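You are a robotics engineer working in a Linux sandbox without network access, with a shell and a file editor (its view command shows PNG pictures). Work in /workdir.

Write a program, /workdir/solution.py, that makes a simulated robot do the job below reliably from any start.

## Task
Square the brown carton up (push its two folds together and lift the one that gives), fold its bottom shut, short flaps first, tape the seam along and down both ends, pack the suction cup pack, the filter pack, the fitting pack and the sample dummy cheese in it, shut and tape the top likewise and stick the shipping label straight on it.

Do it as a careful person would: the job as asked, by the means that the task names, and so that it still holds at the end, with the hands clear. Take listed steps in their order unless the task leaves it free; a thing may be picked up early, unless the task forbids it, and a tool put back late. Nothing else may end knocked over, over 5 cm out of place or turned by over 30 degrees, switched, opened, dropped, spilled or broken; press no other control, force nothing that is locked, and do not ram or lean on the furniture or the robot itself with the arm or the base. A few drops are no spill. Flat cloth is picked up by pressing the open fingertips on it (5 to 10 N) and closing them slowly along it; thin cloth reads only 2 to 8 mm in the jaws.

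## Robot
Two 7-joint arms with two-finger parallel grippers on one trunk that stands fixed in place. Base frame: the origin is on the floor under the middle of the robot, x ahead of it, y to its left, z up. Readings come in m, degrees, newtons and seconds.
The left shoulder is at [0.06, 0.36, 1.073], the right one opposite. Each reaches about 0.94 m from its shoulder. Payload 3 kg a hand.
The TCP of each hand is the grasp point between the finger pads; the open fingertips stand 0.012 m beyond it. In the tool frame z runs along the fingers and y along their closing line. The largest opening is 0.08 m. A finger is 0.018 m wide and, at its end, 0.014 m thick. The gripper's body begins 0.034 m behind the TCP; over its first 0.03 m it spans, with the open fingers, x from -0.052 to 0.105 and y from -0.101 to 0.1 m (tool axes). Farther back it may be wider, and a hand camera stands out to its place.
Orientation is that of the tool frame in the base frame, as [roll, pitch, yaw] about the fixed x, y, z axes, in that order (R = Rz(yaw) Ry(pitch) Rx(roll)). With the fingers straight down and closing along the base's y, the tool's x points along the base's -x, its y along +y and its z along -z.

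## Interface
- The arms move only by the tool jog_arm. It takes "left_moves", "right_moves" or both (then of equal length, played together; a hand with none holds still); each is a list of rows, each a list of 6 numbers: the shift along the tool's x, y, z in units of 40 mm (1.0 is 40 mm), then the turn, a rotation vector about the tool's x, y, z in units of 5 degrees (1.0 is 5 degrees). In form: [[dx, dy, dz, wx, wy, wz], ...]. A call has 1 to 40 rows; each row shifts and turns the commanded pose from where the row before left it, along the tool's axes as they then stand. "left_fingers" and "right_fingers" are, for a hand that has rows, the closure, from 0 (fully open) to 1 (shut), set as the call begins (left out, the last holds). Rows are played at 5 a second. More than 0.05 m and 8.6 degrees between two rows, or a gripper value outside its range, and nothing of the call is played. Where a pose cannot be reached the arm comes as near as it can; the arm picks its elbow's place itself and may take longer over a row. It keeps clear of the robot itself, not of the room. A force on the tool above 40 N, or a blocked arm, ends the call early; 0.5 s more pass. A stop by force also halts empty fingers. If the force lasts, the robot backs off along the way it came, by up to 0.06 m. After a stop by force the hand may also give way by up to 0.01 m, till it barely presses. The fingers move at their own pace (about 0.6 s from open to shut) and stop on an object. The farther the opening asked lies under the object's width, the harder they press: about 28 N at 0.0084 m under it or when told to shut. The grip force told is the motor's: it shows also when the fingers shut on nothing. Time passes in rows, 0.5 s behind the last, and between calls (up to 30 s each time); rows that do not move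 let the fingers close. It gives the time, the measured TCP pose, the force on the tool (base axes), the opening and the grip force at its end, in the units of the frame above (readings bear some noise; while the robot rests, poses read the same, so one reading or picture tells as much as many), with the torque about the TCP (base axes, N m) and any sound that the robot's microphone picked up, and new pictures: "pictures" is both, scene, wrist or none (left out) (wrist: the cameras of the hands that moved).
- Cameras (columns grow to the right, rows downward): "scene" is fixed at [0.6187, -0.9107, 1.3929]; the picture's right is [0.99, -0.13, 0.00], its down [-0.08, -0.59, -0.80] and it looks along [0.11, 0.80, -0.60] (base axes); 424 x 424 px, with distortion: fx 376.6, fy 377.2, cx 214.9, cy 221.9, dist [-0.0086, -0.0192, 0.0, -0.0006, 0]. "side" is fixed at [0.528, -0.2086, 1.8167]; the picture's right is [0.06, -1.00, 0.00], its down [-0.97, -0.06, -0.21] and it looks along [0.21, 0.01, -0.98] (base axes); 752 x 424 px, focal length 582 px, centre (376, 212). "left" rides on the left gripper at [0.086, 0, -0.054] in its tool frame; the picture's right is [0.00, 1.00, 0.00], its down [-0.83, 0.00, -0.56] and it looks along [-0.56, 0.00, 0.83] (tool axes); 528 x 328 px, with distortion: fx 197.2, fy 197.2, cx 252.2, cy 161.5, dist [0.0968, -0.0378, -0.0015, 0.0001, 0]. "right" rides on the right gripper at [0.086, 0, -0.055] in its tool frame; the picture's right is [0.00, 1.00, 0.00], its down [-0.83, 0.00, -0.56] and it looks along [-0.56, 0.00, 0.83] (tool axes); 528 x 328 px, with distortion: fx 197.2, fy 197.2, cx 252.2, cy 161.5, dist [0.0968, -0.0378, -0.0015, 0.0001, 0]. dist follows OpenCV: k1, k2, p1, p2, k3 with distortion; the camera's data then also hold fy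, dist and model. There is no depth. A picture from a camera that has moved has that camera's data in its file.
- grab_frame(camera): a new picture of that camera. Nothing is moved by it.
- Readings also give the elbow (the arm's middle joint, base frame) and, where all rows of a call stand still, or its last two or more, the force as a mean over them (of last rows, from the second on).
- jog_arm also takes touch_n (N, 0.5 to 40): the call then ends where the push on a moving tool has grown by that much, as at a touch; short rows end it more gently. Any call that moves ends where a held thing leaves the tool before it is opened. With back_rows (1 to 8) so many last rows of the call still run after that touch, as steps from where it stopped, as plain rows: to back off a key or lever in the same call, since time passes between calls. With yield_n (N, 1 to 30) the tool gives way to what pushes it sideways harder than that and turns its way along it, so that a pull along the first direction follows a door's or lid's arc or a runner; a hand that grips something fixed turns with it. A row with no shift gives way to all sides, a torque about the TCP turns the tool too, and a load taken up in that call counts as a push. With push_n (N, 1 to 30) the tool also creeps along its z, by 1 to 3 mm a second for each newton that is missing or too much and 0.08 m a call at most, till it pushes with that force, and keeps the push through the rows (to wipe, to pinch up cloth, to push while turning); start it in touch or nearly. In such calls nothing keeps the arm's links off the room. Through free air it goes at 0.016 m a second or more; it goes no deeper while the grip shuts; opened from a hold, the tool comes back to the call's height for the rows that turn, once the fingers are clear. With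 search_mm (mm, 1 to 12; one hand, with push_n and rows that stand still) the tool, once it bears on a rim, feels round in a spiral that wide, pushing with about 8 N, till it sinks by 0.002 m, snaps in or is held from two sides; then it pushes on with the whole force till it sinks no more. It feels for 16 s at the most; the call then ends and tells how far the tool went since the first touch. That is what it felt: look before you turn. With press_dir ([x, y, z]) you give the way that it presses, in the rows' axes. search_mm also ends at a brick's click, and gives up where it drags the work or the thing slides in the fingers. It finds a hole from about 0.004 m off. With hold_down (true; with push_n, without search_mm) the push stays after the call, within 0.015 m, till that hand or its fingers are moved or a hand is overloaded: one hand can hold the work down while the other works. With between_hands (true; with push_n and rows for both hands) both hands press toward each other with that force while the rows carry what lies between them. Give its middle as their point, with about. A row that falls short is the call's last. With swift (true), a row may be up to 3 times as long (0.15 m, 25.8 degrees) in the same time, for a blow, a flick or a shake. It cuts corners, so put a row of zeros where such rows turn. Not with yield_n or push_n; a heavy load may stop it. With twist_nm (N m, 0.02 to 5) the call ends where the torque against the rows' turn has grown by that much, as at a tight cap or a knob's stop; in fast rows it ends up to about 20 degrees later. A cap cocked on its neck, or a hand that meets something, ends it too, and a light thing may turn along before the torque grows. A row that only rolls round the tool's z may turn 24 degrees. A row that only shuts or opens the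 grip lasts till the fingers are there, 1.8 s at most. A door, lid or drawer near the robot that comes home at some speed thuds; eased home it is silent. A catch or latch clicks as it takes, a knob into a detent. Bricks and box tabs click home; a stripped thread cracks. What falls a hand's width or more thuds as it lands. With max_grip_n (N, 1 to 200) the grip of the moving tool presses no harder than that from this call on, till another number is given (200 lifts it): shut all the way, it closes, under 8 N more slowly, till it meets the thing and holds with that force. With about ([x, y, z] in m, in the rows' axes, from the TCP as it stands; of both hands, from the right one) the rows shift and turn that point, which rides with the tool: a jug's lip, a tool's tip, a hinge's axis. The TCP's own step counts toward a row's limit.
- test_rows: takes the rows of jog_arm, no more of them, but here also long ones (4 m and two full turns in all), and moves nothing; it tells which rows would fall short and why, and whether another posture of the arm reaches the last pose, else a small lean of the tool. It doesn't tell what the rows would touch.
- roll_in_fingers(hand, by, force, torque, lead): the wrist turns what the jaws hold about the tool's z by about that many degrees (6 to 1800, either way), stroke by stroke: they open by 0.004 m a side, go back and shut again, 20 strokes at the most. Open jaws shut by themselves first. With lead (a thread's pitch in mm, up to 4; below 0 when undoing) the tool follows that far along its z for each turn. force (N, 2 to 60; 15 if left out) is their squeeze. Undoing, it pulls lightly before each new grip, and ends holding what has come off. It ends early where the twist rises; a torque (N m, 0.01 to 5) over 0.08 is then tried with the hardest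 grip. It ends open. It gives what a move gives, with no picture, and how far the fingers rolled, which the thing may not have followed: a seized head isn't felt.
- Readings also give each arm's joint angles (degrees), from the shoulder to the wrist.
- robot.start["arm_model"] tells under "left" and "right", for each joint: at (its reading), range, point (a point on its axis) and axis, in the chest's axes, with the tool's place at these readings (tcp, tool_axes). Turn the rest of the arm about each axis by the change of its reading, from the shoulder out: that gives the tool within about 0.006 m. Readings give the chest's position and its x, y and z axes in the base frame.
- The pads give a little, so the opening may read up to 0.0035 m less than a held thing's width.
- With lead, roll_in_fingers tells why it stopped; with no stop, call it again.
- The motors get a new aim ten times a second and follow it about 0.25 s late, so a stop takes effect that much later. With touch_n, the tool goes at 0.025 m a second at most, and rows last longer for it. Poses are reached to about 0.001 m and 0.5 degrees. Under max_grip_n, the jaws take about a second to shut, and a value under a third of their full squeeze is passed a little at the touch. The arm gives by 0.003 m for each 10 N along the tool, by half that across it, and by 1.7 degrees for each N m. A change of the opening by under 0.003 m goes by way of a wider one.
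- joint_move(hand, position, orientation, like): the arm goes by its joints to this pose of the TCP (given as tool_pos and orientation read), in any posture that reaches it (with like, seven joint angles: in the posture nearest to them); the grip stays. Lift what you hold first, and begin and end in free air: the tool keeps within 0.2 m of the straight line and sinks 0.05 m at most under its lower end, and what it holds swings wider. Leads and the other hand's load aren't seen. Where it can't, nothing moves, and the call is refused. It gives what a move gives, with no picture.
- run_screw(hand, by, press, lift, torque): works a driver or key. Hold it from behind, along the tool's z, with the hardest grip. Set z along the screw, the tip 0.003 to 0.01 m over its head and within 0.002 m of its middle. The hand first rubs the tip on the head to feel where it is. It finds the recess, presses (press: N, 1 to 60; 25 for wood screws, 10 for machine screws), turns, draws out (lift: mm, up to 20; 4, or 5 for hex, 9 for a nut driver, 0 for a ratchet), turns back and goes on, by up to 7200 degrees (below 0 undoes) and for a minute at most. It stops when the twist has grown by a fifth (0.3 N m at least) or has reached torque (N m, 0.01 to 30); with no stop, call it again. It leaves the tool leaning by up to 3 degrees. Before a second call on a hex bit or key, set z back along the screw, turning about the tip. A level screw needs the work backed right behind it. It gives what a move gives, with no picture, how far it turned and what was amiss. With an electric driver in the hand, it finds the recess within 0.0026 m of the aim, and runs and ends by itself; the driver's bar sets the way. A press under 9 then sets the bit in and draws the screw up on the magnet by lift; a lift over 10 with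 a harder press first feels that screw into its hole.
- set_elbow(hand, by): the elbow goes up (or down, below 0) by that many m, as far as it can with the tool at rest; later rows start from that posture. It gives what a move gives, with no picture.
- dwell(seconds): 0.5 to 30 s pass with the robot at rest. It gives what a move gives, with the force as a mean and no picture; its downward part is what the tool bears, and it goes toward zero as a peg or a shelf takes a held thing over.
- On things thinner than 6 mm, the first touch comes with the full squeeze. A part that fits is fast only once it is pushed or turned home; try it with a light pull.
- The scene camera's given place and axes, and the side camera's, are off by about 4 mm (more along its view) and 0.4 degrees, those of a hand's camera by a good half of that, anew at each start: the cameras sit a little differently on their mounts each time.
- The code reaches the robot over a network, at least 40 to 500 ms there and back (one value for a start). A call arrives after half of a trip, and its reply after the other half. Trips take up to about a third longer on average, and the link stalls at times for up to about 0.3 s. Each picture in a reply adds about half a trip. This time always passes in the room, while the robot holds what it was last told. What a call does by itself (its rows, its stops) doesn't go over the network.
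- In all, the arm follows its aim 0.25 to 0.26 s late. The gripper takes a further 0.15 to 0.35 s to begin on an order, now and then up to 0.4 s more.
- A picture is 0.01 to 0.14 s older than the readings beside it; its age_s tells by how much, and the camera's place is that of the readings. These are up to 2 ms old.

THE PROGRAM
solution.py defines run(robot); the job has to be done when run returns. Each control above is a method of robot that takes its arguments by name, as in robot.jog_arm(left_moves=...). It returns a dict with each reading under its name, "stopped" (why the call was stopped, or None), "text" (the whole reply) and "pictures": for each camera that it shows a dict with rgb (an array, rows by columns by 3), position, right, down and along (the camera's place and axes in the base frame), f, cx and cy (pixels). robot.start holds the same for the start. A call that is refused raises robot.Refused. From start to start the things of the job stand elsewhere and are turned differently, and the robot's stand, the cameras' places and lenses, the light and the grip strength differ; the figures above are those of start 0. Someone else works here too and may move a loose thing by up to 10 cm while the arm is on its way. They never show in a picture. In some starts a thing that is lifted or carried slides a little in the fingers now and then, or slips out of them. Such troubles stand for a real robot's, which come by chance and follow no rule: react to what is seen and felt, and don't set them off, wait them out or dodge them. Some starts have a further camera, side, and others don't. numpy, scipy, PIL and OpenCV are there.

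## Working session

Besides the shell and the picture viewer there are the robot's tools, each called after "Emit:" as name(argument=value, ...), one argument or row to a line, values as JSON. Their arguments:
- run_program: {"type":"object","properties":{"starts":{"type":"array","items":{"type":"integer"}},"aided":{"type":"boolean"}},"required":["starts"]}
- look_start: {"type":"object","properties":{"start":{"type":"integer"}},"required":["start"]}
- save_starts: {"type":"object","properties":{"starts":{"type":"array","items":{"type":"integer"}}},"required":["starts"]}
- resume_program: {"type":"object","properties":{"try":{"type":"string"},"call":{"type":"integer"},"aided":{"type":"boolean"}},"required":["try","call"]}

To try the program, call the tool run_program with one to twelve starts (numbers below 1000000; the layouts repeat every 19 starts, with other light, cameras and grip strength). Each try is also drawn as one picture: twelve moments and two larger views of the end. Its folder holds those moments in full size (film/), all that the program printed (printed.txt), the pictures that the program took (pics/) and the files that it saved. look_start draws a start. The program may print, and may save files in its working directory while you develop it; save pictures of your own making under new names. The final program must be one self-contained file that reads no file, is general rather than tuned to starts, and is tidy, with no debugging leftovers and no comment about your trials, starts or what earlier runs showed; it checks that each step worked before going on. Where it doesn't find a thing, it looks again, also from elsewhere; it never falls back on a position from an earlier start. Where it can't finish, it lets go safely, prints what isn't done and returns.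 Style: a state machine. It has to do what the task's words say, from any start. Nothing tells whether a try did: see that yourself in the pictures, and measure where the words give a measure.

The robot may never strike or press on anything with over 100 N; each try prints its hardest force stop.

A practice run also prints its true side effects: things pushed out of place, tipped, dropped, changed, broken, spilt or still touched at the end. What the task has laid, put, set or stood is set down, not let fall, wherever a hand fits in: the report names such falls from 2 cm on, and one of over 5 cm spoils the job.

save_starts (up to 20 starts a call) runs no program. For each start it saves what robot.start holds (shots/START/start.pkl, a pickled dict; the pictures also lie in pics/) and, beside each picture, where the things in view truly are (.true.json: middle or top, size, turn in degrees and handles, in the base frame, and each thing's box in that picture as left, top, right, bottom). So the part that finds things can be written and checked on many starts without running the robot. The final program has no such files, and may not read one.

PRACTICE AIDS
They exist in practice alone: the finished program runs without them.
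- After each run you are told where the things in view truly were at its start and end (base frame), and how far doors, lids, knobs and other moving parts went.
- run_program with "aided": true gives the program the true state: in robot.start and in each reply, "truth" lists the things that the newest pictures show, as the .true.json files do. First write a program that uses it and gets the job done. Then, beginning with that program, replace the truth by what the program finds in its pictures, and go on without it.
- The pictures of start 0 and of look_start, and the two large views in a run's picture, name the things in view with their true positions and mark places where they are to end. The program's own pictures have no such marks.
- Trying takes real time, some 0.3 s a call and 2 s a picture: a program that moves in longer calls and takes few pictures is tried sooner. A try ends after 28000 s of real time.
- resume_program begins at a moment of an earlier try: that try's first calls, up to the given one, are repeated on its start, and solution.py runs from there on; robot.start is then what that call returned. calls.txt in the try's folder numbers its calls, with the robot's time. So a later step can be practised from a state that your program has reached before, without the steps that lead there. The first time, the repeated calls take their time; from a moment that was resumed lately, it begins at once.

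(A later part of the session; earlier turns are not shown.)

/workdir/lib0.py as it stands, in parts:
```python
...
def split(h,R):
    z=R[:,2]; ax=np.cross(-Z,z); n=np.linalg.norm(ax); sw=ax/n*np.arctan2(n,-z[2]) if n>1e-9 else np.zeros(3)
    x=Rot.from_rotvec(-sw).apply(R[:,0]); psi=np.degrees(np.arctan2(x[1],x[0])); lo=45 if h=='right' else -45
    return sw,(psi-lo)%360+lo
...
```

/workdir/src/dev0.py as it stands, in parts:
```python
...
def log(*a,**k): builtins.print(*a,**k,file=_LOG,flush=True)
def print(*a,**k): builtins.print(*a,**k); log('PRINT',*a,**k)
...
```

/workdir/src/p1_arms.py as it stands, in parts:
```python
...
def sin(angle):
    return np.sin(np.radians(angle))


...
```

```bash
cd /workdir && for s in 57 41 43 49 44 51; do echo "== $s"; sed -n '/STATE fold_short_flaps_top/,$p' runs/051_start$s/log.txt | grep "^#" | head -8 | cut -c1-330 | sed -e 's/ F\[[^]]*\] w[0-9.]*//g' -e 's/approached as far as the arm can//'; done
```

```text
== 57
# 265 travel:1100 t=678 L[0.664 0.179 1.081] q[12 24 4 82 2 89 16] R[0.819 -0.205 0.979] q[12 50 -1 56 0 74 17]
# 266 fold_short_flaps:1459 t=684 L[0.535 -0.177 0.885] q[95 77 -47 71 133 -33 -59]
# 267 fold_short_flaps:1460 t=686 R[0.820 -0.203 0.927] q[12 53 -1 59 0 68 17]
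# 268 reach_in:1124 t=688 L[0.559 -0.182 0.884] q[91 81 -50 62 142 -33 -67] R[0.820 -0.205 0.890] q[12 55 -1 61 1 64 16]
# 269 fold_short_flaps:1464 t=689 L[0.579 -0.183 0.887] q[89 86 -61 54 164 -33 -83] R[0.799 -0.203 0.898] q[12 49 -1 71 0 60 17] >>left hand out of reach, : row 5 (row 5: joint 5, 6 at its end (1 is at the shoulder); short by 0.006 m and 0.0 degrees)
# 270 fold_short_flaps:1464 t=690 L[0.582 -0.184 0.886] q[88 86 -61 52 164 -33 -83] R[0.794 -0.202 0.896] q[13 48 -1 72 0 60 17] >>left hand out of reach, : row 2 (row 2: joint 5, 6 at its end (1 is at the shoulder); short by 0.008 m and 0.0 degrees)
# 271 fold_short_flaps:1464 t=692 L[0.586 -0.183 0.885] q[87 87 -60 52 163 -33 -83] R[0.788 -0.201 0.894] q[13 47 -1 74 0 59 17] >>left hand out of reach, : row 2 (row 2: joint 5, 6 at its end (1 is at the shoulder); short by 0.007 m and 0.0 degrees)
# 272 fold_short_flaps:1464 t=692 L[0.588 -0.183 0.885] q[87 87 -60 51 163 -33 -83] R[0.786 -0.201 0.891] q[13 47 -1 75 0 59 17] >>left hand out of reach, : row 1 (row 1: joint 5, 6 at its end (1 is at the shoulder); short by 0.005 m and 0.0 degrees)
== 41
# 252 travel:1100 t=683 L[0.665 0.178 1.078] q[13 25 3 81 3 89 16] R[0.816 -0.202 0.979] q[12 50 -0 57 -0 74 17]
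# 253 fold_short_flaps:1459 t=690 L[0.529 -0.173 0.886] q[96 77 -48 73 133 -32 -58]
# 254 fold_short_flaps:1460 t=691 R[0.816 -0.202 0.927] q[12 51 0 62 0 67 17]
# 255 reach_in:1124 t=694 L[0.559 -0.178 0.884] q[90 78 -45 66 131 -33 -60] R[0.814 -0.201 0.891] q[12 53 0 63 0 63 17]
# 256 fold_short_flaps:1464 t=697 L[0.596 -0.183 0.878] q[85 88 -61 49 165 -32 -84] R[0.768 -0.197 0.884] q[13 43 0 82 -0 54 18] >>left hand out of reach, : row 11 (row 11: joint 5, 6 at its end (1 is at the shoulder); short by 0.005 m and 1.0 degrees)
# 257 fold_short_flaps:1464 t=698 L[0.596 -0.183 0.878] q[85 88 -61 49 165 -32 -84] R[0.765 -0.196 0.881] q[13 43 0 83 -0 54 18] >>left hand out of reach, : row 1 (row 1: joint 5, 6 at its end (1 is at the shoulder); short by 0.005 m and 1.0 degrees)
# 258 fold_short_flaps:1464 t=699 L[0.598 -0.183 0.876] q[85 88 -61 48 165 -32 -84] R[0.764 -0.197 0.878] q[13 43 0 83 0 53 18] >>left hand out of reach, : row 1 (row 1: joint 5, 6 at its end (1 is at the shoulder); short by 0.005 m and 1.0 degrees)
# 259 fold_short_flaps:1464 t=700 L[0.598 -0.182 0.875] q[85 88 -61 48 165 -32 -84] R[0.764 -0.197 0.876] q[13 43 0 83 0 53 18] >>left hand out of reach, : row 1 (row 1: joint 5, 6 at its end (1 is at the shoulder); short by 0.004 m and 1.0 degrees)
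== 43
# 291 travel:1100 t=806 L[0.665 0.179 1.080] q[5 25 13 82 -1 88 18] R[0.817 -0.202 0.981] q[6 50 10 57 -8 74 20]
# 292 fold_short_flaps:1459 t=814 L[0.531 -0.175 0.885] q[96 77 -48 73 134 -31 -58]
# 293 fold_short_flaps:1460 t=815 R[0.818 -0.200 0.926] q[7 52 9 60 -8 68 20]
# 294 reach_in:1124 t=817 L[0.559 -0.178 0.885] q[90 78 -45 65 132 -34 -61] R[0.817 -0.203 0.890] q[6 55 9 61 -8 65 20]
# 295 fold_short_flaps:1464 t=820 L[0.594 -0.181 0.882] q[86 87 -60 50 163 -33 -83] R[0.777 -0.198 0.890] q[6 45 10 79 -8 56 22] >>left hand out of reach, : row 9 (row 9: joint 5, 6 at its end (1 is at the shoulder); short by 0.005 m and 0.0 degrees)
# 296 fold_short_flaps:1464 t=821 L[0.596 -0.182 0.881] q[85 87 -60 49 163 -33 -83] R[0.776 -0.198 0.889] q[6 45 9 79 -8 56 22] >>left hand out of reach, : row 1 (row 1: joint 5, 6 at its end (1 is at the shoulder); short by 0.004 m and 0.0 degrees)
# 297 fold_short_flaps:1464 t=822 L[0.596 -0.182 0.880] q[85 88 -60 49 163 -33 -83] R[0.774 -0.198 0.887] q[6 45 9 80 -8 56 22] >>left hand out of reach, : row 1 (row 1: joint 5, 6 at its end (1 is at the shoulder); short by 0.003 m and 0.0 degrees)
# 298 fold_short_flaps:1464 t=824 L[0.598 -0.181 0.878] q[84 88 -60 48 163 -33 -83] R[0.773 -0.198 0.883] q[6 45 9 80 -8 56 22] >>left hand out of reach, : row 2 (row 2: joint 5, 6 at its end (1 is at the shoulder); short by 0.005 m and 0.0 degrees)
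== 49
# 249 travel:1100 t=626 L[0.665 0.180 1.080] q[2 25 17 81 -3 89 19] R[0.820 -0.207 0.979] q[13 51 -3 55 3 75 10]
# 250 fold_short_flaps:1459 t=633 L[0.530 -0.210 0.888] q[116 87 -73 102 14 14 82]
# 251 fold_short_flaps:1460 t=634 R[0.820 -0.207 0.928] q[13 52 -3 60 2 68 10]
# 252 reach_in:1124 t=636 L[0.559 -0.208 0.883] q[111 88 -72 99 14 12 81] R[0.818 -0.205 0.891] q[14 54 -3 62 3 64 10]
# 253 fold_short_flaps:1464 t=640 L[0.617 -0.208 0.845] q[93 78 -60 86 12 15 69] R[0.762 -0.207 0.846] q[15 45 -3 85 3 50 10]
# 254 wait:271 t=649 L[0.617 -0.208 0.845] q[93 78 -59 86 12 15 69] R[0.762 -0.207 0.845] q[15 46 -3 85 3 50 10]
# 255 look scene ['fold_short_flaps', '_logged_wait']
# 256 fold_short_flaps:1468 t=652 L[0.559 -0.208 0.884] q[111 88 -72 98 14 13 82] R[0.818 -0.206 0.920] q[13 52 -3 61 2 67 10]
== 44
# 251 travel:1100 t=709 L[0.666 0.182 1.079] q[10 25 7 81 1 89 16] R[0.800 -0.250 0.979] q[2 43 9 69 -7 69 17]
# 252 fold_short_flaps:1459 t=715 L[0.515 -0.229 0.885] q[117 88 -72 103 16 9 79]
# 253 fold_short_flaps:1460 t=717 R[0.803 -0.248 0.927] q[2 46 9 72 -7 63 17]
# 254 reach_in:1124 t=719 L[0.543 -0.225 0.884] q[112 88 -72 100 16 7 78] R[0.803 -0.249 0.890] q[2 49 9 72 -7 60 17]
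# 255 fold_short_flaps:1464 t=724 L[0.601 -0.232 0.846] q[94 77 -58 86 13 11 65] R[0.743 -0.245 0.845] q[2 41 8 93 -8 46 19]
# 256 wait:271 t=732 L[0.601 -0.232 0.845] q[94 77 -58 85 13 11 66] R[0.743 -0.245 0.844] q[2 42 8 93 -8 46 19]
# 257 look scene ['fold_short_flaps', '_logged_wait']
# 258 fold_short_flaps:1468 t=736 L[0.543 -0.227 0.884] q[112 88 -72 99 16 8 78] R[0.800 -0.251 0.921] q[3 46 8 72 -7 62 16]
== 51
# 229 travel:1100 t=654 L[0.661 0.179 1.080] q[10 24 6 83 2 88 16] R[0.822 -0.224 0.980] q[5 51 9 55 -7 75 13]
# 230 fold_short_flaps:1459 t=661 L[0.541 -0.220 0.883] q[113 86 -72 99 7 13 86]
# 231 fold_short_flaps:1460 t=662 R[0.826 -0.224 0.926] q[6 53 8 58 -7 69 14]
# 232 reach_in:1124 t=664 L[0.564 -0.221 0.885] q[108 86 -72 96 7 13 85] R[0.821 -0.222 0.891] q[5 54 8 62 -7 64 14]
# 233 fold_short_flaps:1464 t=669 L[0.621 -0.221 0.846] q[91 76 -58 83 6 15 73] R[0.766 -0.222 0.846] q[5 46 8 84 -7 50 16]
# 234 wait:271 t=678 L[0.621 -0.221 0.845] q[91 76 -58 83 6 15 73] R[0.766 -0.222 0.846] q[5 46 8 84 -7 50 16]
# 235 look scene ['fold_short_flaps', '_logged_wait']
# 236 fold_short_flaps:1468 t=681 L[0.564 -0.220 0.884] q[109 86 -72 96 7 12 86] R[0.824 -0.222 0.920] q[6 53 8 59 -7 68 13]
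```

```bash
cd /workdir && cat > /tmp/mv.py <<'E'
import re,glob,sys,os
for d in sorted(glob.glob('/workdir/runs/%s_start*'%os.environ.get('R','051'))):
    out=[];st=None
    for l in open(d+'/log.txt'):
        if l.startswith('STATE'): st=l.split()[1]
        m=re.match(r'\s+truebox \[\s*(\S+)\s+(\S+)\s+\S+\s*\] yaw (\S+) skew (\S+)',l)
        if m and st not in('check_packed_top','check_label_top'):
            s='%s(%.0f %.0f %.0f° s%.0f)'%(st[:4],1e3*float(m[1]),1e3*float(m[2]),float(m[3]),float(m[4]))
            if st=='true_up': out=[]
            out.append(s)
        m=re.match(r'\s+truth \[(\S+), (\S+), \S+\] (\S+)',l)
        if m and st.startswith('fold'):
            import math; y=(float(m[3])+90)%180-90
            out.append('short(%.0f %.0f %.0f°)'%(1e3*(float(m[1])-.0765*math.sin(math.radians(y))),1e3*(float(m[2])+.0765),y))
    print(d[-2:],*out)
E
python3 - < /tmp/mv.py; sed -n '/STATE fold_left_flap /,/STATE take_gun /p' runs/051_start47/log.txt | cut -c1-200
```

```text
39 true(692 -210 0° s2) short(693 -215 2°) hold(694 -202 1° s-1) chec(694 -202 2° s-1) chec(694 -202 2° s-1) see_(695 -198 1° s1) short(697 -200 1°) hold(696 -198 1° s2) chec(697 -204 1° s1)
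41 true(692 -210 0° s1) short(692 -208 1°) hold(696 -192 -6° s2) chec(697 -192 -6° s2) see_(688 -192 -6° s-2)
43 true(691 -210 0° s-0) short(692 -205 1°) hold(694 -190 -5° s0) chec(694 -193 -5° s0) see_(692 -192 -4° s-0) see_(692 -192 -4° s-0)
44 true(678 -250 0° s1) short(678 -250 2°) hold(677 -240 -5° s1) chec(678 -244 -4° s1) see_(676 -244 -4° s-1) short(674 -240 -4°) hold(676 -238 -4° s-1) chec(678 -242 -4° s-1) chec(678 -242 -4° s-1)
45 true(692 -210 0° s1) short(695 -208 1°) hold(702 -190 -5° s2) chec(702 -193 -5° s2) see_(702 -194 -4° s-2) short(698 -194 -3°) hold(702 -194 -2° s-2) chec(703 -198 -2° s-2)
46 true(693 -211 0° s1) short(692 -208 2°) hold(692 -206 1° s-2) chec(693 -208 2° s-2) chec(693 -208 2° s-2) see_(694 -210 1° s2) short(694 -211 0°) hold(690 -208 -1° s2) chec(690 -210 -1° s2)
47 true(686 -190 0° s1) short(685 -188 1°) hold(686 -167 -5° s0) chec(686 -170 -5° s0) see_(682 -168 -6° s-0) short(684 -169 -7°) hold(686 -168 -6° s-0)
48 true(686 -221 0° s0) short(687 -221 2°) hold(690 -219 2° s-1) chec(691 -222 3° s-1) see_(688 -222 2° s1) short(689 -225 3°) hold(689 -226 3° s1) chec(689 -228 3° s1) take(684 -48 4° s1)
49 true(693 -210 0° s-0) short(692 -214 2°) hold(695 -206 1° s-2) chec(696 -207 2° s-2) see_(694 -206 1° s2) short(693 -208 -1°) hold(692 -208 0° s2) chec(692 -210 1° s2)
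50 true(692 -225 0° s0) short(694 -225 2°) hold(695 -222 2° s-1) chec(696 -224 3° s-1) see_(694 -226 3° s1) short(694 -226 3°) hold(694 -226 3° s1) chec(694 -229 3° s1)
51 true(690 -210 0° s-1) short(692 -209 1°) hold(694 -216 0° s-1) chec(694 -219 0° s-1) see_(696 -220 0° s1) short(697 -223 -1°) hold(698 -224 -1° s1) chec(698 -226 0° s1)
57 true(691 -210 0° s1) short(696 -207 0°) hold(696 -190 -6° s0) chec(696 -194 -5° s0) see_(695 -194 -5° s-0)
STATE fold_left_flap call 62 t=190 00:59:15
# 63 travel:1100 t=195 L[0.706 -0.014 0.935] F[-0 -0 0] w0.0239 q[6 40 23 92 39 40 -96] R[0.689 -0.235 0.977] F[-0 -0 -1] w0.0797 q[9 21 2 104 -1 55 -79]
# 64 reach_in:1124 t=199 R[0.687 -0.233 0.918] F[1 1 4] w0.0795 q[9 26 2 107 -1 48 -78]
# 65 fold_down:1495 t=202 L[0.706 -0.115 0.970] F[-1 2 0] w0.0239 q[10 46 29 81 43 38 -94]
# 66 fold_down:1496 t=205 L[0.708 -0.150 0.932] F[1 2 5] w0.0239 q[14 54 28 74 41 36 -93]
# 67 fold_left_flap:1482 t=207 R[0.686 -0.235 0.994] F[-1 -0 -0] w0.0798 q[9 20 3 104 -1 57 -78]
STATE fold_right_flap call 67 t=207 00:59:46
# 68 fold_right_flap:1489 t=209 R[0.730 -0.359 0.936] F[-1 0 0] w0.0798 q[-17 35 9 92 40 67 -120]
# 69 fold_down:1495 t=212 R[0.726 -0.261 0.970] F[0 -2 1] w0.0240 q[-15 32 14 96 50 66 -120]
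# 70 fold_down:1496 t=216 R[0.726 -0.226 0.931] F[0 -2 6] w0.0240 q[-12 36 15 97 51 61 -121]
# 71 fold_right_flap:1491 t=218 L[0.707 -0.115 1.030] F[1 1 -0] w0.0239 q[10 42 29 80 40 42 -88]
STATE hold_flaps call 71 t=218 01:00:18
# 72 hold_flaps:1503 t=222 L[0.600 -0.189 1.014] F[1 1 -0] w0.0561 q[74 38 -33 86 -5 41 54]
# 73 hold_flaps:1504 t=224 L[0.599 -0.189 0.935] F[0 -2 4] w0.0557 q[74 44 -32 89 -5 33 57]
# 74 hold_flaps:1505 t=227 L[0.599 -0.190 0.928] F[-4 0 14] w0.0561 q[74 45 -31 89 -4 32 57]
# 75 hold_flaps:1510 t=231 R[0.726 -0.186 1.063] F[-1 -0 -1] w0.0795 q[19 29 -1 78 -14 78 -68]
# 76 look right ['g', 'hold_flaps']
    truebox [ 0.6865 -0.167   0.9117] yaw -5.0 skew 0.2 | [0.68, -0.244, 0.864] yaw -5.0 tilt 90 bb=90 bt=3 bw=90 fb=90 ft=-1 lb=90 lt=0 lw=90 rb=90
    box [ 0.6864 -0.167   0.9117] yaw -5.4 skew 1.3 score 0.61 shut 0.018
STATE take_gun call 76 t=231 01:00:54
```

```bash
cd /workdir && for s in 48 49 44 39 45 46 47 50 51 57 41 43; do echo "== $s: $(grep -E "^STATE (tape_|cut_|return_gun)|heard|roller " runs/051_start$s/log.txt | sed -e 's/^STATE \(....\)[a-z_]* .*/|\1/' -e 's/^# [0-9]* [a-z_]*:\([0-9]*\).*>>heard: /\1:/' -e 's/STOP touch//' -e 's/rip/r/g' -e 's/snap/S/g' -e 's/, //g' -e 's/ *roller \(\S*\) tilt \(....\).*/(\1 \2)/' | tr '\n' ' ' | sed -e 's/15[0-9][0-9]://g')"; done; grep -n "for lean in (48" solution.py
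```

```text
== 48: (0.0015 41.0) |tape r  r r r |tape r r r r r |cut_ PRINT cut_tape: the tape was not heard to S |cut_ 1617:S |retu (-0.0025 41.0) (-0.0005 40.3) |tape r Sr  r r r r |tape r r rr r r |cut_ PRINT cut_tape: the tape was not heard to S |cut_ 1617:S |retu 
== 49: (-0.018500000000000003 41.0) (-0.0005 35.9) |tape rr r  r r r |tape r r r r r |cut_ 1613:r 1617:S |retu (-0.0245 41.0) (-0.0015 34.2) r  |tape Srr r  r r r |tape r r r r r |cut_ r  1613:Sr 1617:S |retu 
== 44: (-0.0625 41.0) (-0.0105 23.8) (0.0005 20.9) |tape rr r  r r r |tape r r r r r |cut_ r  1613:r 1617:S |retu (-0.0625 41.0) (-0.0105 23.8) (-0.0005 20.9) r  |tape Srrr r r r |tape r rr r r r |cut_ r  1613:rSr 1617:S |retu 
== 39: (-0.0115 41.0) (-0.0005 37.8) |tape r  r r r |tape r r rr rr r |cut_ 1617:S |retu (0.0055 41.0) (-0.0005 42.5) |tape r Sr  r r r |tape r r r r r |cut_ PRINT cut_tape: the tape was not heard to S |cut_ 1613:r 1617:S |retu 
== 45: (-0.0485 41.0) (-0.0035 27.7) (0.0005 26.7) |tape rr r  r r r |tape r r rr r r |cut_ r  1613:r 1617:S |retu (-0.0605 41.0) (-0.0105 24.4) (0.0015 21.5) r  |tape Srr r  r r |tape r r rr r r |cut_ r  1613:rSr 1617:S |retu 
== 46: (0.0055 41.0) (-0.0005 42.5) |tape r Sr  r r r |tape r r r r r |cut_ 1617:S |retu (-0.0085 41.0) (0.0005 38.6) |tape rSr Sr  r r r |tape r r r rr r |cut_ r  1617:S |retu 
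== 47: (-0.0625 41.0) (-0.0025 23.8) (0.0015 23.1) |tape rr r  r r r r |tape r r r r r |cut_ r  1613:r 1617:S |retu (-0.0625 41.0) (-0.0035 23.8) (-0.0015 22.9) r  |tape SrSrSrr r  r r r |tape r r rr r r |cut_ PRINT cut_tape: the tape was not heard to S |cut_ PRINT cut_tape: the tape gun's roller has missed the carton |cut_ PRINT cut_tape: the tape gun's roller has missed the carton |cut_ PRINT cut_tape: the tape gun's roller has missed the carton |cut_ PRINT cut_tape: the tape gun's roller has missed the carton 1100:S 
== 50: (0.0045000000000000005 41.0) (0.0005 42.2) r  |tape r r  r r r |tape r r r r r |cut_ r  1613:r 1617:S |retu 1100:thud STOP stopped in row 8 (right hand): the held thing left the tool; the commanded pose is now the measured one (-0.0015 41.0) r  |tape SrSrr r  r r r |tape r r r rr r |cut_ r  1613:rSr 1617:S |retu 
== 51: (-0.006500000000000001 41.0) (-0.0005 39.2) |tape r  r r r r |tape r r r r r |cut_ 1617:S |retu (-0.0025 41.0) (-0.0015 40.3) |tape r Sr  r r r |tape r r r rr r |cut_ r  1617:S |retu 
== 57: (-0.0085 41.0) (-0.0005 38.6) |tape r  r r r |tape rr r rr r r |cut_ 1617:S |retu 1100:thud STOP stopped in row 12 (right hand): the held thing left the tool; the commanded pose is now the measured one 
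== 41: (-0.0045000000000000005 41.0) (-0.0005 39.7) |tape rr r  r r r |tape r r r r r |cut_ r  1613:r 1617:S |retu 
== 43: (-0.0625 41.0) (-0.0055 23.8) (-0.0015 22.3) |tape rr r  r r r |tape r r rr r r |cut_ r  1613:rr 1617:S |retu 
1614:        for lean in (48, 42, 39):
```

```bash
cd /workdir; ls; wc -l src/*
```

```text
__pycache__
build.py
camu.py
e0.py
e1.py
exp_square.py
k1.py
kin.py
l.sh
layouts.py
lg.sh
lib0.py
mont.py
pics
runs
shots
solution.py
src
src_bak_2330
start0
v
vt.py
    48 src/dev0.py
   107 src/dev1.py
   272 src/p1_arms.py
   125 src/p2_shot.py
   174 src/p3_find.py
    60 src/p4_box.py
   312 src/p5_plan.py
   868 src/p6_job.py
    23 src/t1.py
  1989 total
```

```bash
cd /workdir; cat src/p1_arms.py
```

```text
"""Squares up a flat carton, shuts and tapes its bottom, packs it, shuts and tapes its top and labels it.

The job is a state machine (class Job). Lengths are in metres, angles in degrees, forces in newtons,
and all places are in the base frame.
"""
import re
from collections import Counter
from copy import copy
from typing import NamedTuple

import cv2
import numpy as np
from scipy.optimize import least_squares
from scipy.spatial.transform import Rotation

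X, Y, Z = np.eye(3)
HANDS = ("left", "right")
SIDE = {"left": 1, "right": -1}
OTHER = {"left": "right", "right": "left"}
OPENING = 0.08
TIP = 0.012


class Setback(Exception):
    """A step did not work out."""


# ---------------------------------------------------------------- geometry

def sin(angle):
    return np.sin(np.radians(angle))


def cos(angle):
    return np.cos(np.radians(angle))


def norm(v):
    return float(np.linalg.norm(v))


def unit(v):
    return np.asarray(v, float) / norm(v)


def rot(axis, angle):
    return Rotation.from_rotvec(unit(axis) * np.radians(angle)).as_matrix()


def heading(angle):
    return np.array([cos(angle), sin(angle), 0.0])


def azimuth(v):
    return np.degrees(np.arctan2(v[..., 1], v[..., 0]))


def wrap(angle, period=360.0):
    return (angle + period / 2) % period - period / 2


def at_height(p, z):
    return np.array([p[0], p[1], z], float)


def frame(z, x_hint):
    """Tool axes with the fingers along z and the camera's side (x) as near to x_hint as can be."""
    z = unit(z)
    x = unit(x_hint - z * (x_hint @ z))
    return np.column_stack([x, np.cross(z, x), z])


class Pose(NamedTuple):
    """A TCP's place and its tool axes (as columns), or a stack of them."""
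    p: np.ndarray
    R: np.ndarray

    def shifted(self, d):
        return Pose(self.p + d, self.R)

    def up(self, h):
        return self.shifted(h * Z)

    def at_height(self, z):
        return Pose(at_height(self.p, z), self.R)

    def turned(self, R, about):
        return Pose(about + R @ (self.p - about), R @ self.R)

    @property
    def tip(self):
        return self.p + TIP * self.R[:, 2]


def stack(poses):
    return Pose(np.array([pose.p for pose in poses]), np.array([pose.R for pose in poses]))


def pointing(tip, way, dip):
    """Fingertips at tip, pointing along the level direction way and dipped, the camera behind or below."""
    z = way * cos(dip) - Z * sin(dip)
    return Pose(tip - TIP * z, frame(z, -way * sin(dip) - Z * cos(dip)))


def looking(eye, target, behind):
    """The pose that puts the hand's camera at eye, aimed at target, on the hand's side named by behind."""
    along = unit(target - eye)
    up = frame(along, behind)[:, 0]
    R = frame(0.83 * along + 0.56 * up, 0.83 * up - 0.56 * along)
    return Pose(eye - R @ np.array([0.086, 0.0, -0.0545]), R)


# ---------------------------------------------------------------- arms

class Arms:
    """Moves the two arms along lists of poses and keeps their newest readings."""

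    STRETCH, WRIST_OFFSET, HAND_LENGTH = 0.712, 0.088, 0.21
    ROLL_RANGE = (-209.0, 119.0)

    def __init__(self, robot):
        self.robot = robot
        self.reply = robot.start
        self.heard = []
        chest = np.array(robot.start["chest position"])
        self.shoulder = {h: chest + np.array([0.06, 0.36 * SIDE[h], 0.0]) for h in HANDS}
        self.aim = {h: self.pose(h) for h in HANDS}

    def pose(self, hand):
        R = Rotation.from_euler("xyz", self.reply[hand + "_orientation"], degrees=True).as_matrix()
        return Pose(np.array(self.reply[hand + "_tool_pos"], float), R)

    def force(self, hand):
        return np.array(self.reply[hand + "_contact_force"], float)

    def width(self, hand):
        return self.reply[hand + "_grip_width"]

    def joints(self, hand):
        return np.array(self.reply[hand + "_joint angles"], float)

    def slack(self, hand, pose):
        """How much farther the arm could stretch in this pose."""
        z = pose.R[..., 2]
        d = pose.p - self.HAND_LENGTH * z - self.shoulder[hand]
        along = np.sum(d * z, axis=-1)
        return self.STRETCH - np.hypot(np.sqrt(np.sum(d * d, axis=-1) - along ** 2) - self.WRIST_OFFSET, along)

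    def within_reach(self, hand, pose):
        """The pose, drawn in toward the shoulder if the arm would fall short of it."""
        while self.slack(hand, pose) < 0.006:
            pose = pose.shifted(0.003 * unit(self.shoulder[hand] + 0.2 * pose.R[:, 2] - pose.p))
        return pose

    def _roll(self, hand, pose):
        """About the angle that the arm's last joint takes."""
        x, z = pose.R[..., 0], pose.R[..., 2]
        spin = azimuth(x + z * x[..., 2:] / (1 - z[..., 2:]))
        middle = np.mean(self.ROLL_RANGE)
        return middle + wrap(SIDE[hand] * (spin - 180 - azimuth(pose.p - self.shoulder[hand])) - middle)

    def roll_margin(self, hand, pose):
        roll = self._roll(hand, pose)
        return np.minimum(roll - self.ROLL_RANGE[0], self.ROLL_RANGE[1] - roll)

    @staticmethod
    def _lean(pose):
        """The rotation vector that takes fingers from straight down to this pose's direction."""
        axis = np.cross(-Z, pose.R[:, 2])
        return unit(axis) * np.arctan2(norm(axis), -pose.R[2, 2]) if norm(axis) > 1e-9 else np.zeros(3)

    def _between(self, hand, a, b, f):
        """A pose part of the way from a to b, turning the way round that the wrist allows."""
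        p = a.p + (b.p - a.p) * f
        turn = Rotation.from_matrix(a.R.T @ b.R)
        if turn.magnitude() < 0.6:
            return Pose(p, a.R @ Rotation.from_rotvec(turn.as_rotvec() * f).as_matrix())
        roll = (1 - f) * self._roll(hand, a) + f * self._roll(hand, b)
        spin = SIDE[hand] * roll + 180 + azimuth(p - self.shoulder[hand])
        lean = Rotation.from_rotvec((1 - f) * self._lean(a) + f * self._lean(b)).as_matrix()
        return Pose(p, lean @ frame(-Z, heading(spin)))

    def _rows_needed(self, hand, a, b, step, turn):
        axes = [self._between(hand, a, b, f).R for f in np.linspace(0, 1, 9)]
        angle = 8 * max(np.degrees(Rotation.from_matrix(r.T @ s).magnitude()) for r, s in zip(axes, axes[1:]))
        return max(1, int(np.ceil(max(norm(b.p - a.p) / step, angle / turn) - 0.02)))

    @staticmethod
    def _rows(start, poses):
        rows = []
        for a, b in zip([start] + poses, poses):
            turn = np.degrees(Rotation.from_matrix(a.R.T @ b.R).as_rotvec())
            rows.append([float(v) for v in (*(a.R.T @ (b.p - a.p) / 0.04), *(turn / 5))])
        return rows

    def _take(self, reply):
        self.reply = reply
        for line in reply["text"].splitlines():
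            if line.startswith("heard:"):
                self.heard += [sound.strip() for sound in line[6:].split(",")]

    def move(self, left=None, right=None, step=0.035, turn=7.5, lf=None, rf=None, **options):
        """Moves through the given poses, both hands in step. True if a touch that was asked for ended it."""
        ways = {h: [w] if isinstance(w, Pose) else list(w) for h, w in zip(HANDS, (left, right)) if w is not None}
        paths = {h: [self.aim[h]] for h in ways}
        for i in range(max(len(w) for w in ways.values())):
            legs = {h: (paths[h][-1], w[min(i, len(w) - 1)]) for h, w in ways.items()}
            count = max(self._rows_needed(h, *leg, step, turn) for h, leg in legs.items())
            for h, leg in legs.items():
                paths[h] += [self._between(h, *leg, j / count) for j in range(1, count + 1)]
        for hand, closure in zip(HANDS, (lf, rf)):
            if closure is not None:
                options[hand + "_fingers"] = float(closure)
        for first in range(1, len(next(iter(paths.values()))), 40):
            part = {h: path[first:first + 40] for h, path in paths.items()}
            rows = {h + "_moves": self._rows(self.aim[h], poses) for h, poses in part.items()}
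            self._take(self.robot.jog_arm(**rows, **options))
            stopped, short = self.reply["stopped"], "out of reach" in self.reply["text"]
            for h, poses in part.items():
                adrift = stopped or short or "push_n" in options or norm(self.force(h)) < 2
                self.aim[h] = self.pose(h) if adrift else poses[-1]
            if stopped and "touch_n" in options and "as was asked" in stopped:
                return True
            if stopped:
                raise Setback(stopped)
            if short:
                rest = {h: path[first + self._nearly_reached():] for h, path in paths.items()}
                return all(rest.values()) and self.move(**rest, step=step, turn=turn, **options)
        return False

    def _nearly_reached(self):
        """The number of the row that fell short, if it did so by so little that the move can go on."""
        misses = re.findall(r"row (\d+):.*?short by ([\d.]+) m and ([\d.]+) deg", self.reply["text"])
        if not misses or any(float(shift) > 0.008 or float(turn) > 4 for _, shift, turn in misses):
            raise Setback("a pose was out of reach")
        return max(int(row) for row, _, _ in misses)

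    def go(self, hand, way, closure=None, **options):
        return self.move(**{hand: way, hand[0] + "f": closure}, **options)

    def true_up(self, *hands):
        """Lets the next move start from the measured pose, which takes out what the arm was off by."""
        for hand in hands:
            self.aim[hand] = self.pose(hand)

    def grip(self, hand, closure, **options):
        self.go(hand, [self.aim[hand]] * 4, closure, **options)
        return self.width(hand)

    def press(self, hand, force, rows=8, toward=-Z, to=None, **options):
        """Presses with this force, standing still or moving on to the given poses."""
        way = [float(v) for v in self.aim[hand].R.T @ toward]
        self.go(hand, to or [self.aim[hand]] * rows, push_n=force, press_dir=way, **options)

    def wound(self, hand):
        q = self.joints(hand)
        return q[1] < 0 or abs(q[0]) > 55 or abs(q[2]) > 40 or abs(q[4]) > 100

    def swing_to(self, hand, pose):
        """Goes to a pose by the joints, into the posture with the elbow up and nothing wound."""
        first = -SIDE[hand] * azimuth(pose.p - self.shoulder[hand])
        like = [float(first), 25.0, 0.0, 95.0, 0.0, 55.0, float(self._roll(hand, pose))]
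        orientation = Rotation.from_matrix(pose.R).as_euler("xyz", degrees=True)
        self._take(self.robot.joint_move(hand=hand, position=[float(v) for v in pose.p],
                                         orientation=[float(v) for v in orientation], like=like))
        self.aim[hand] = self.pose(hand)
        if self.reply["stopped"]:
            raise Setback(self.reply["stopped"])

    def wait(self, seconds):
        self._take(self.robot.dwell(seconds=seconds))
```

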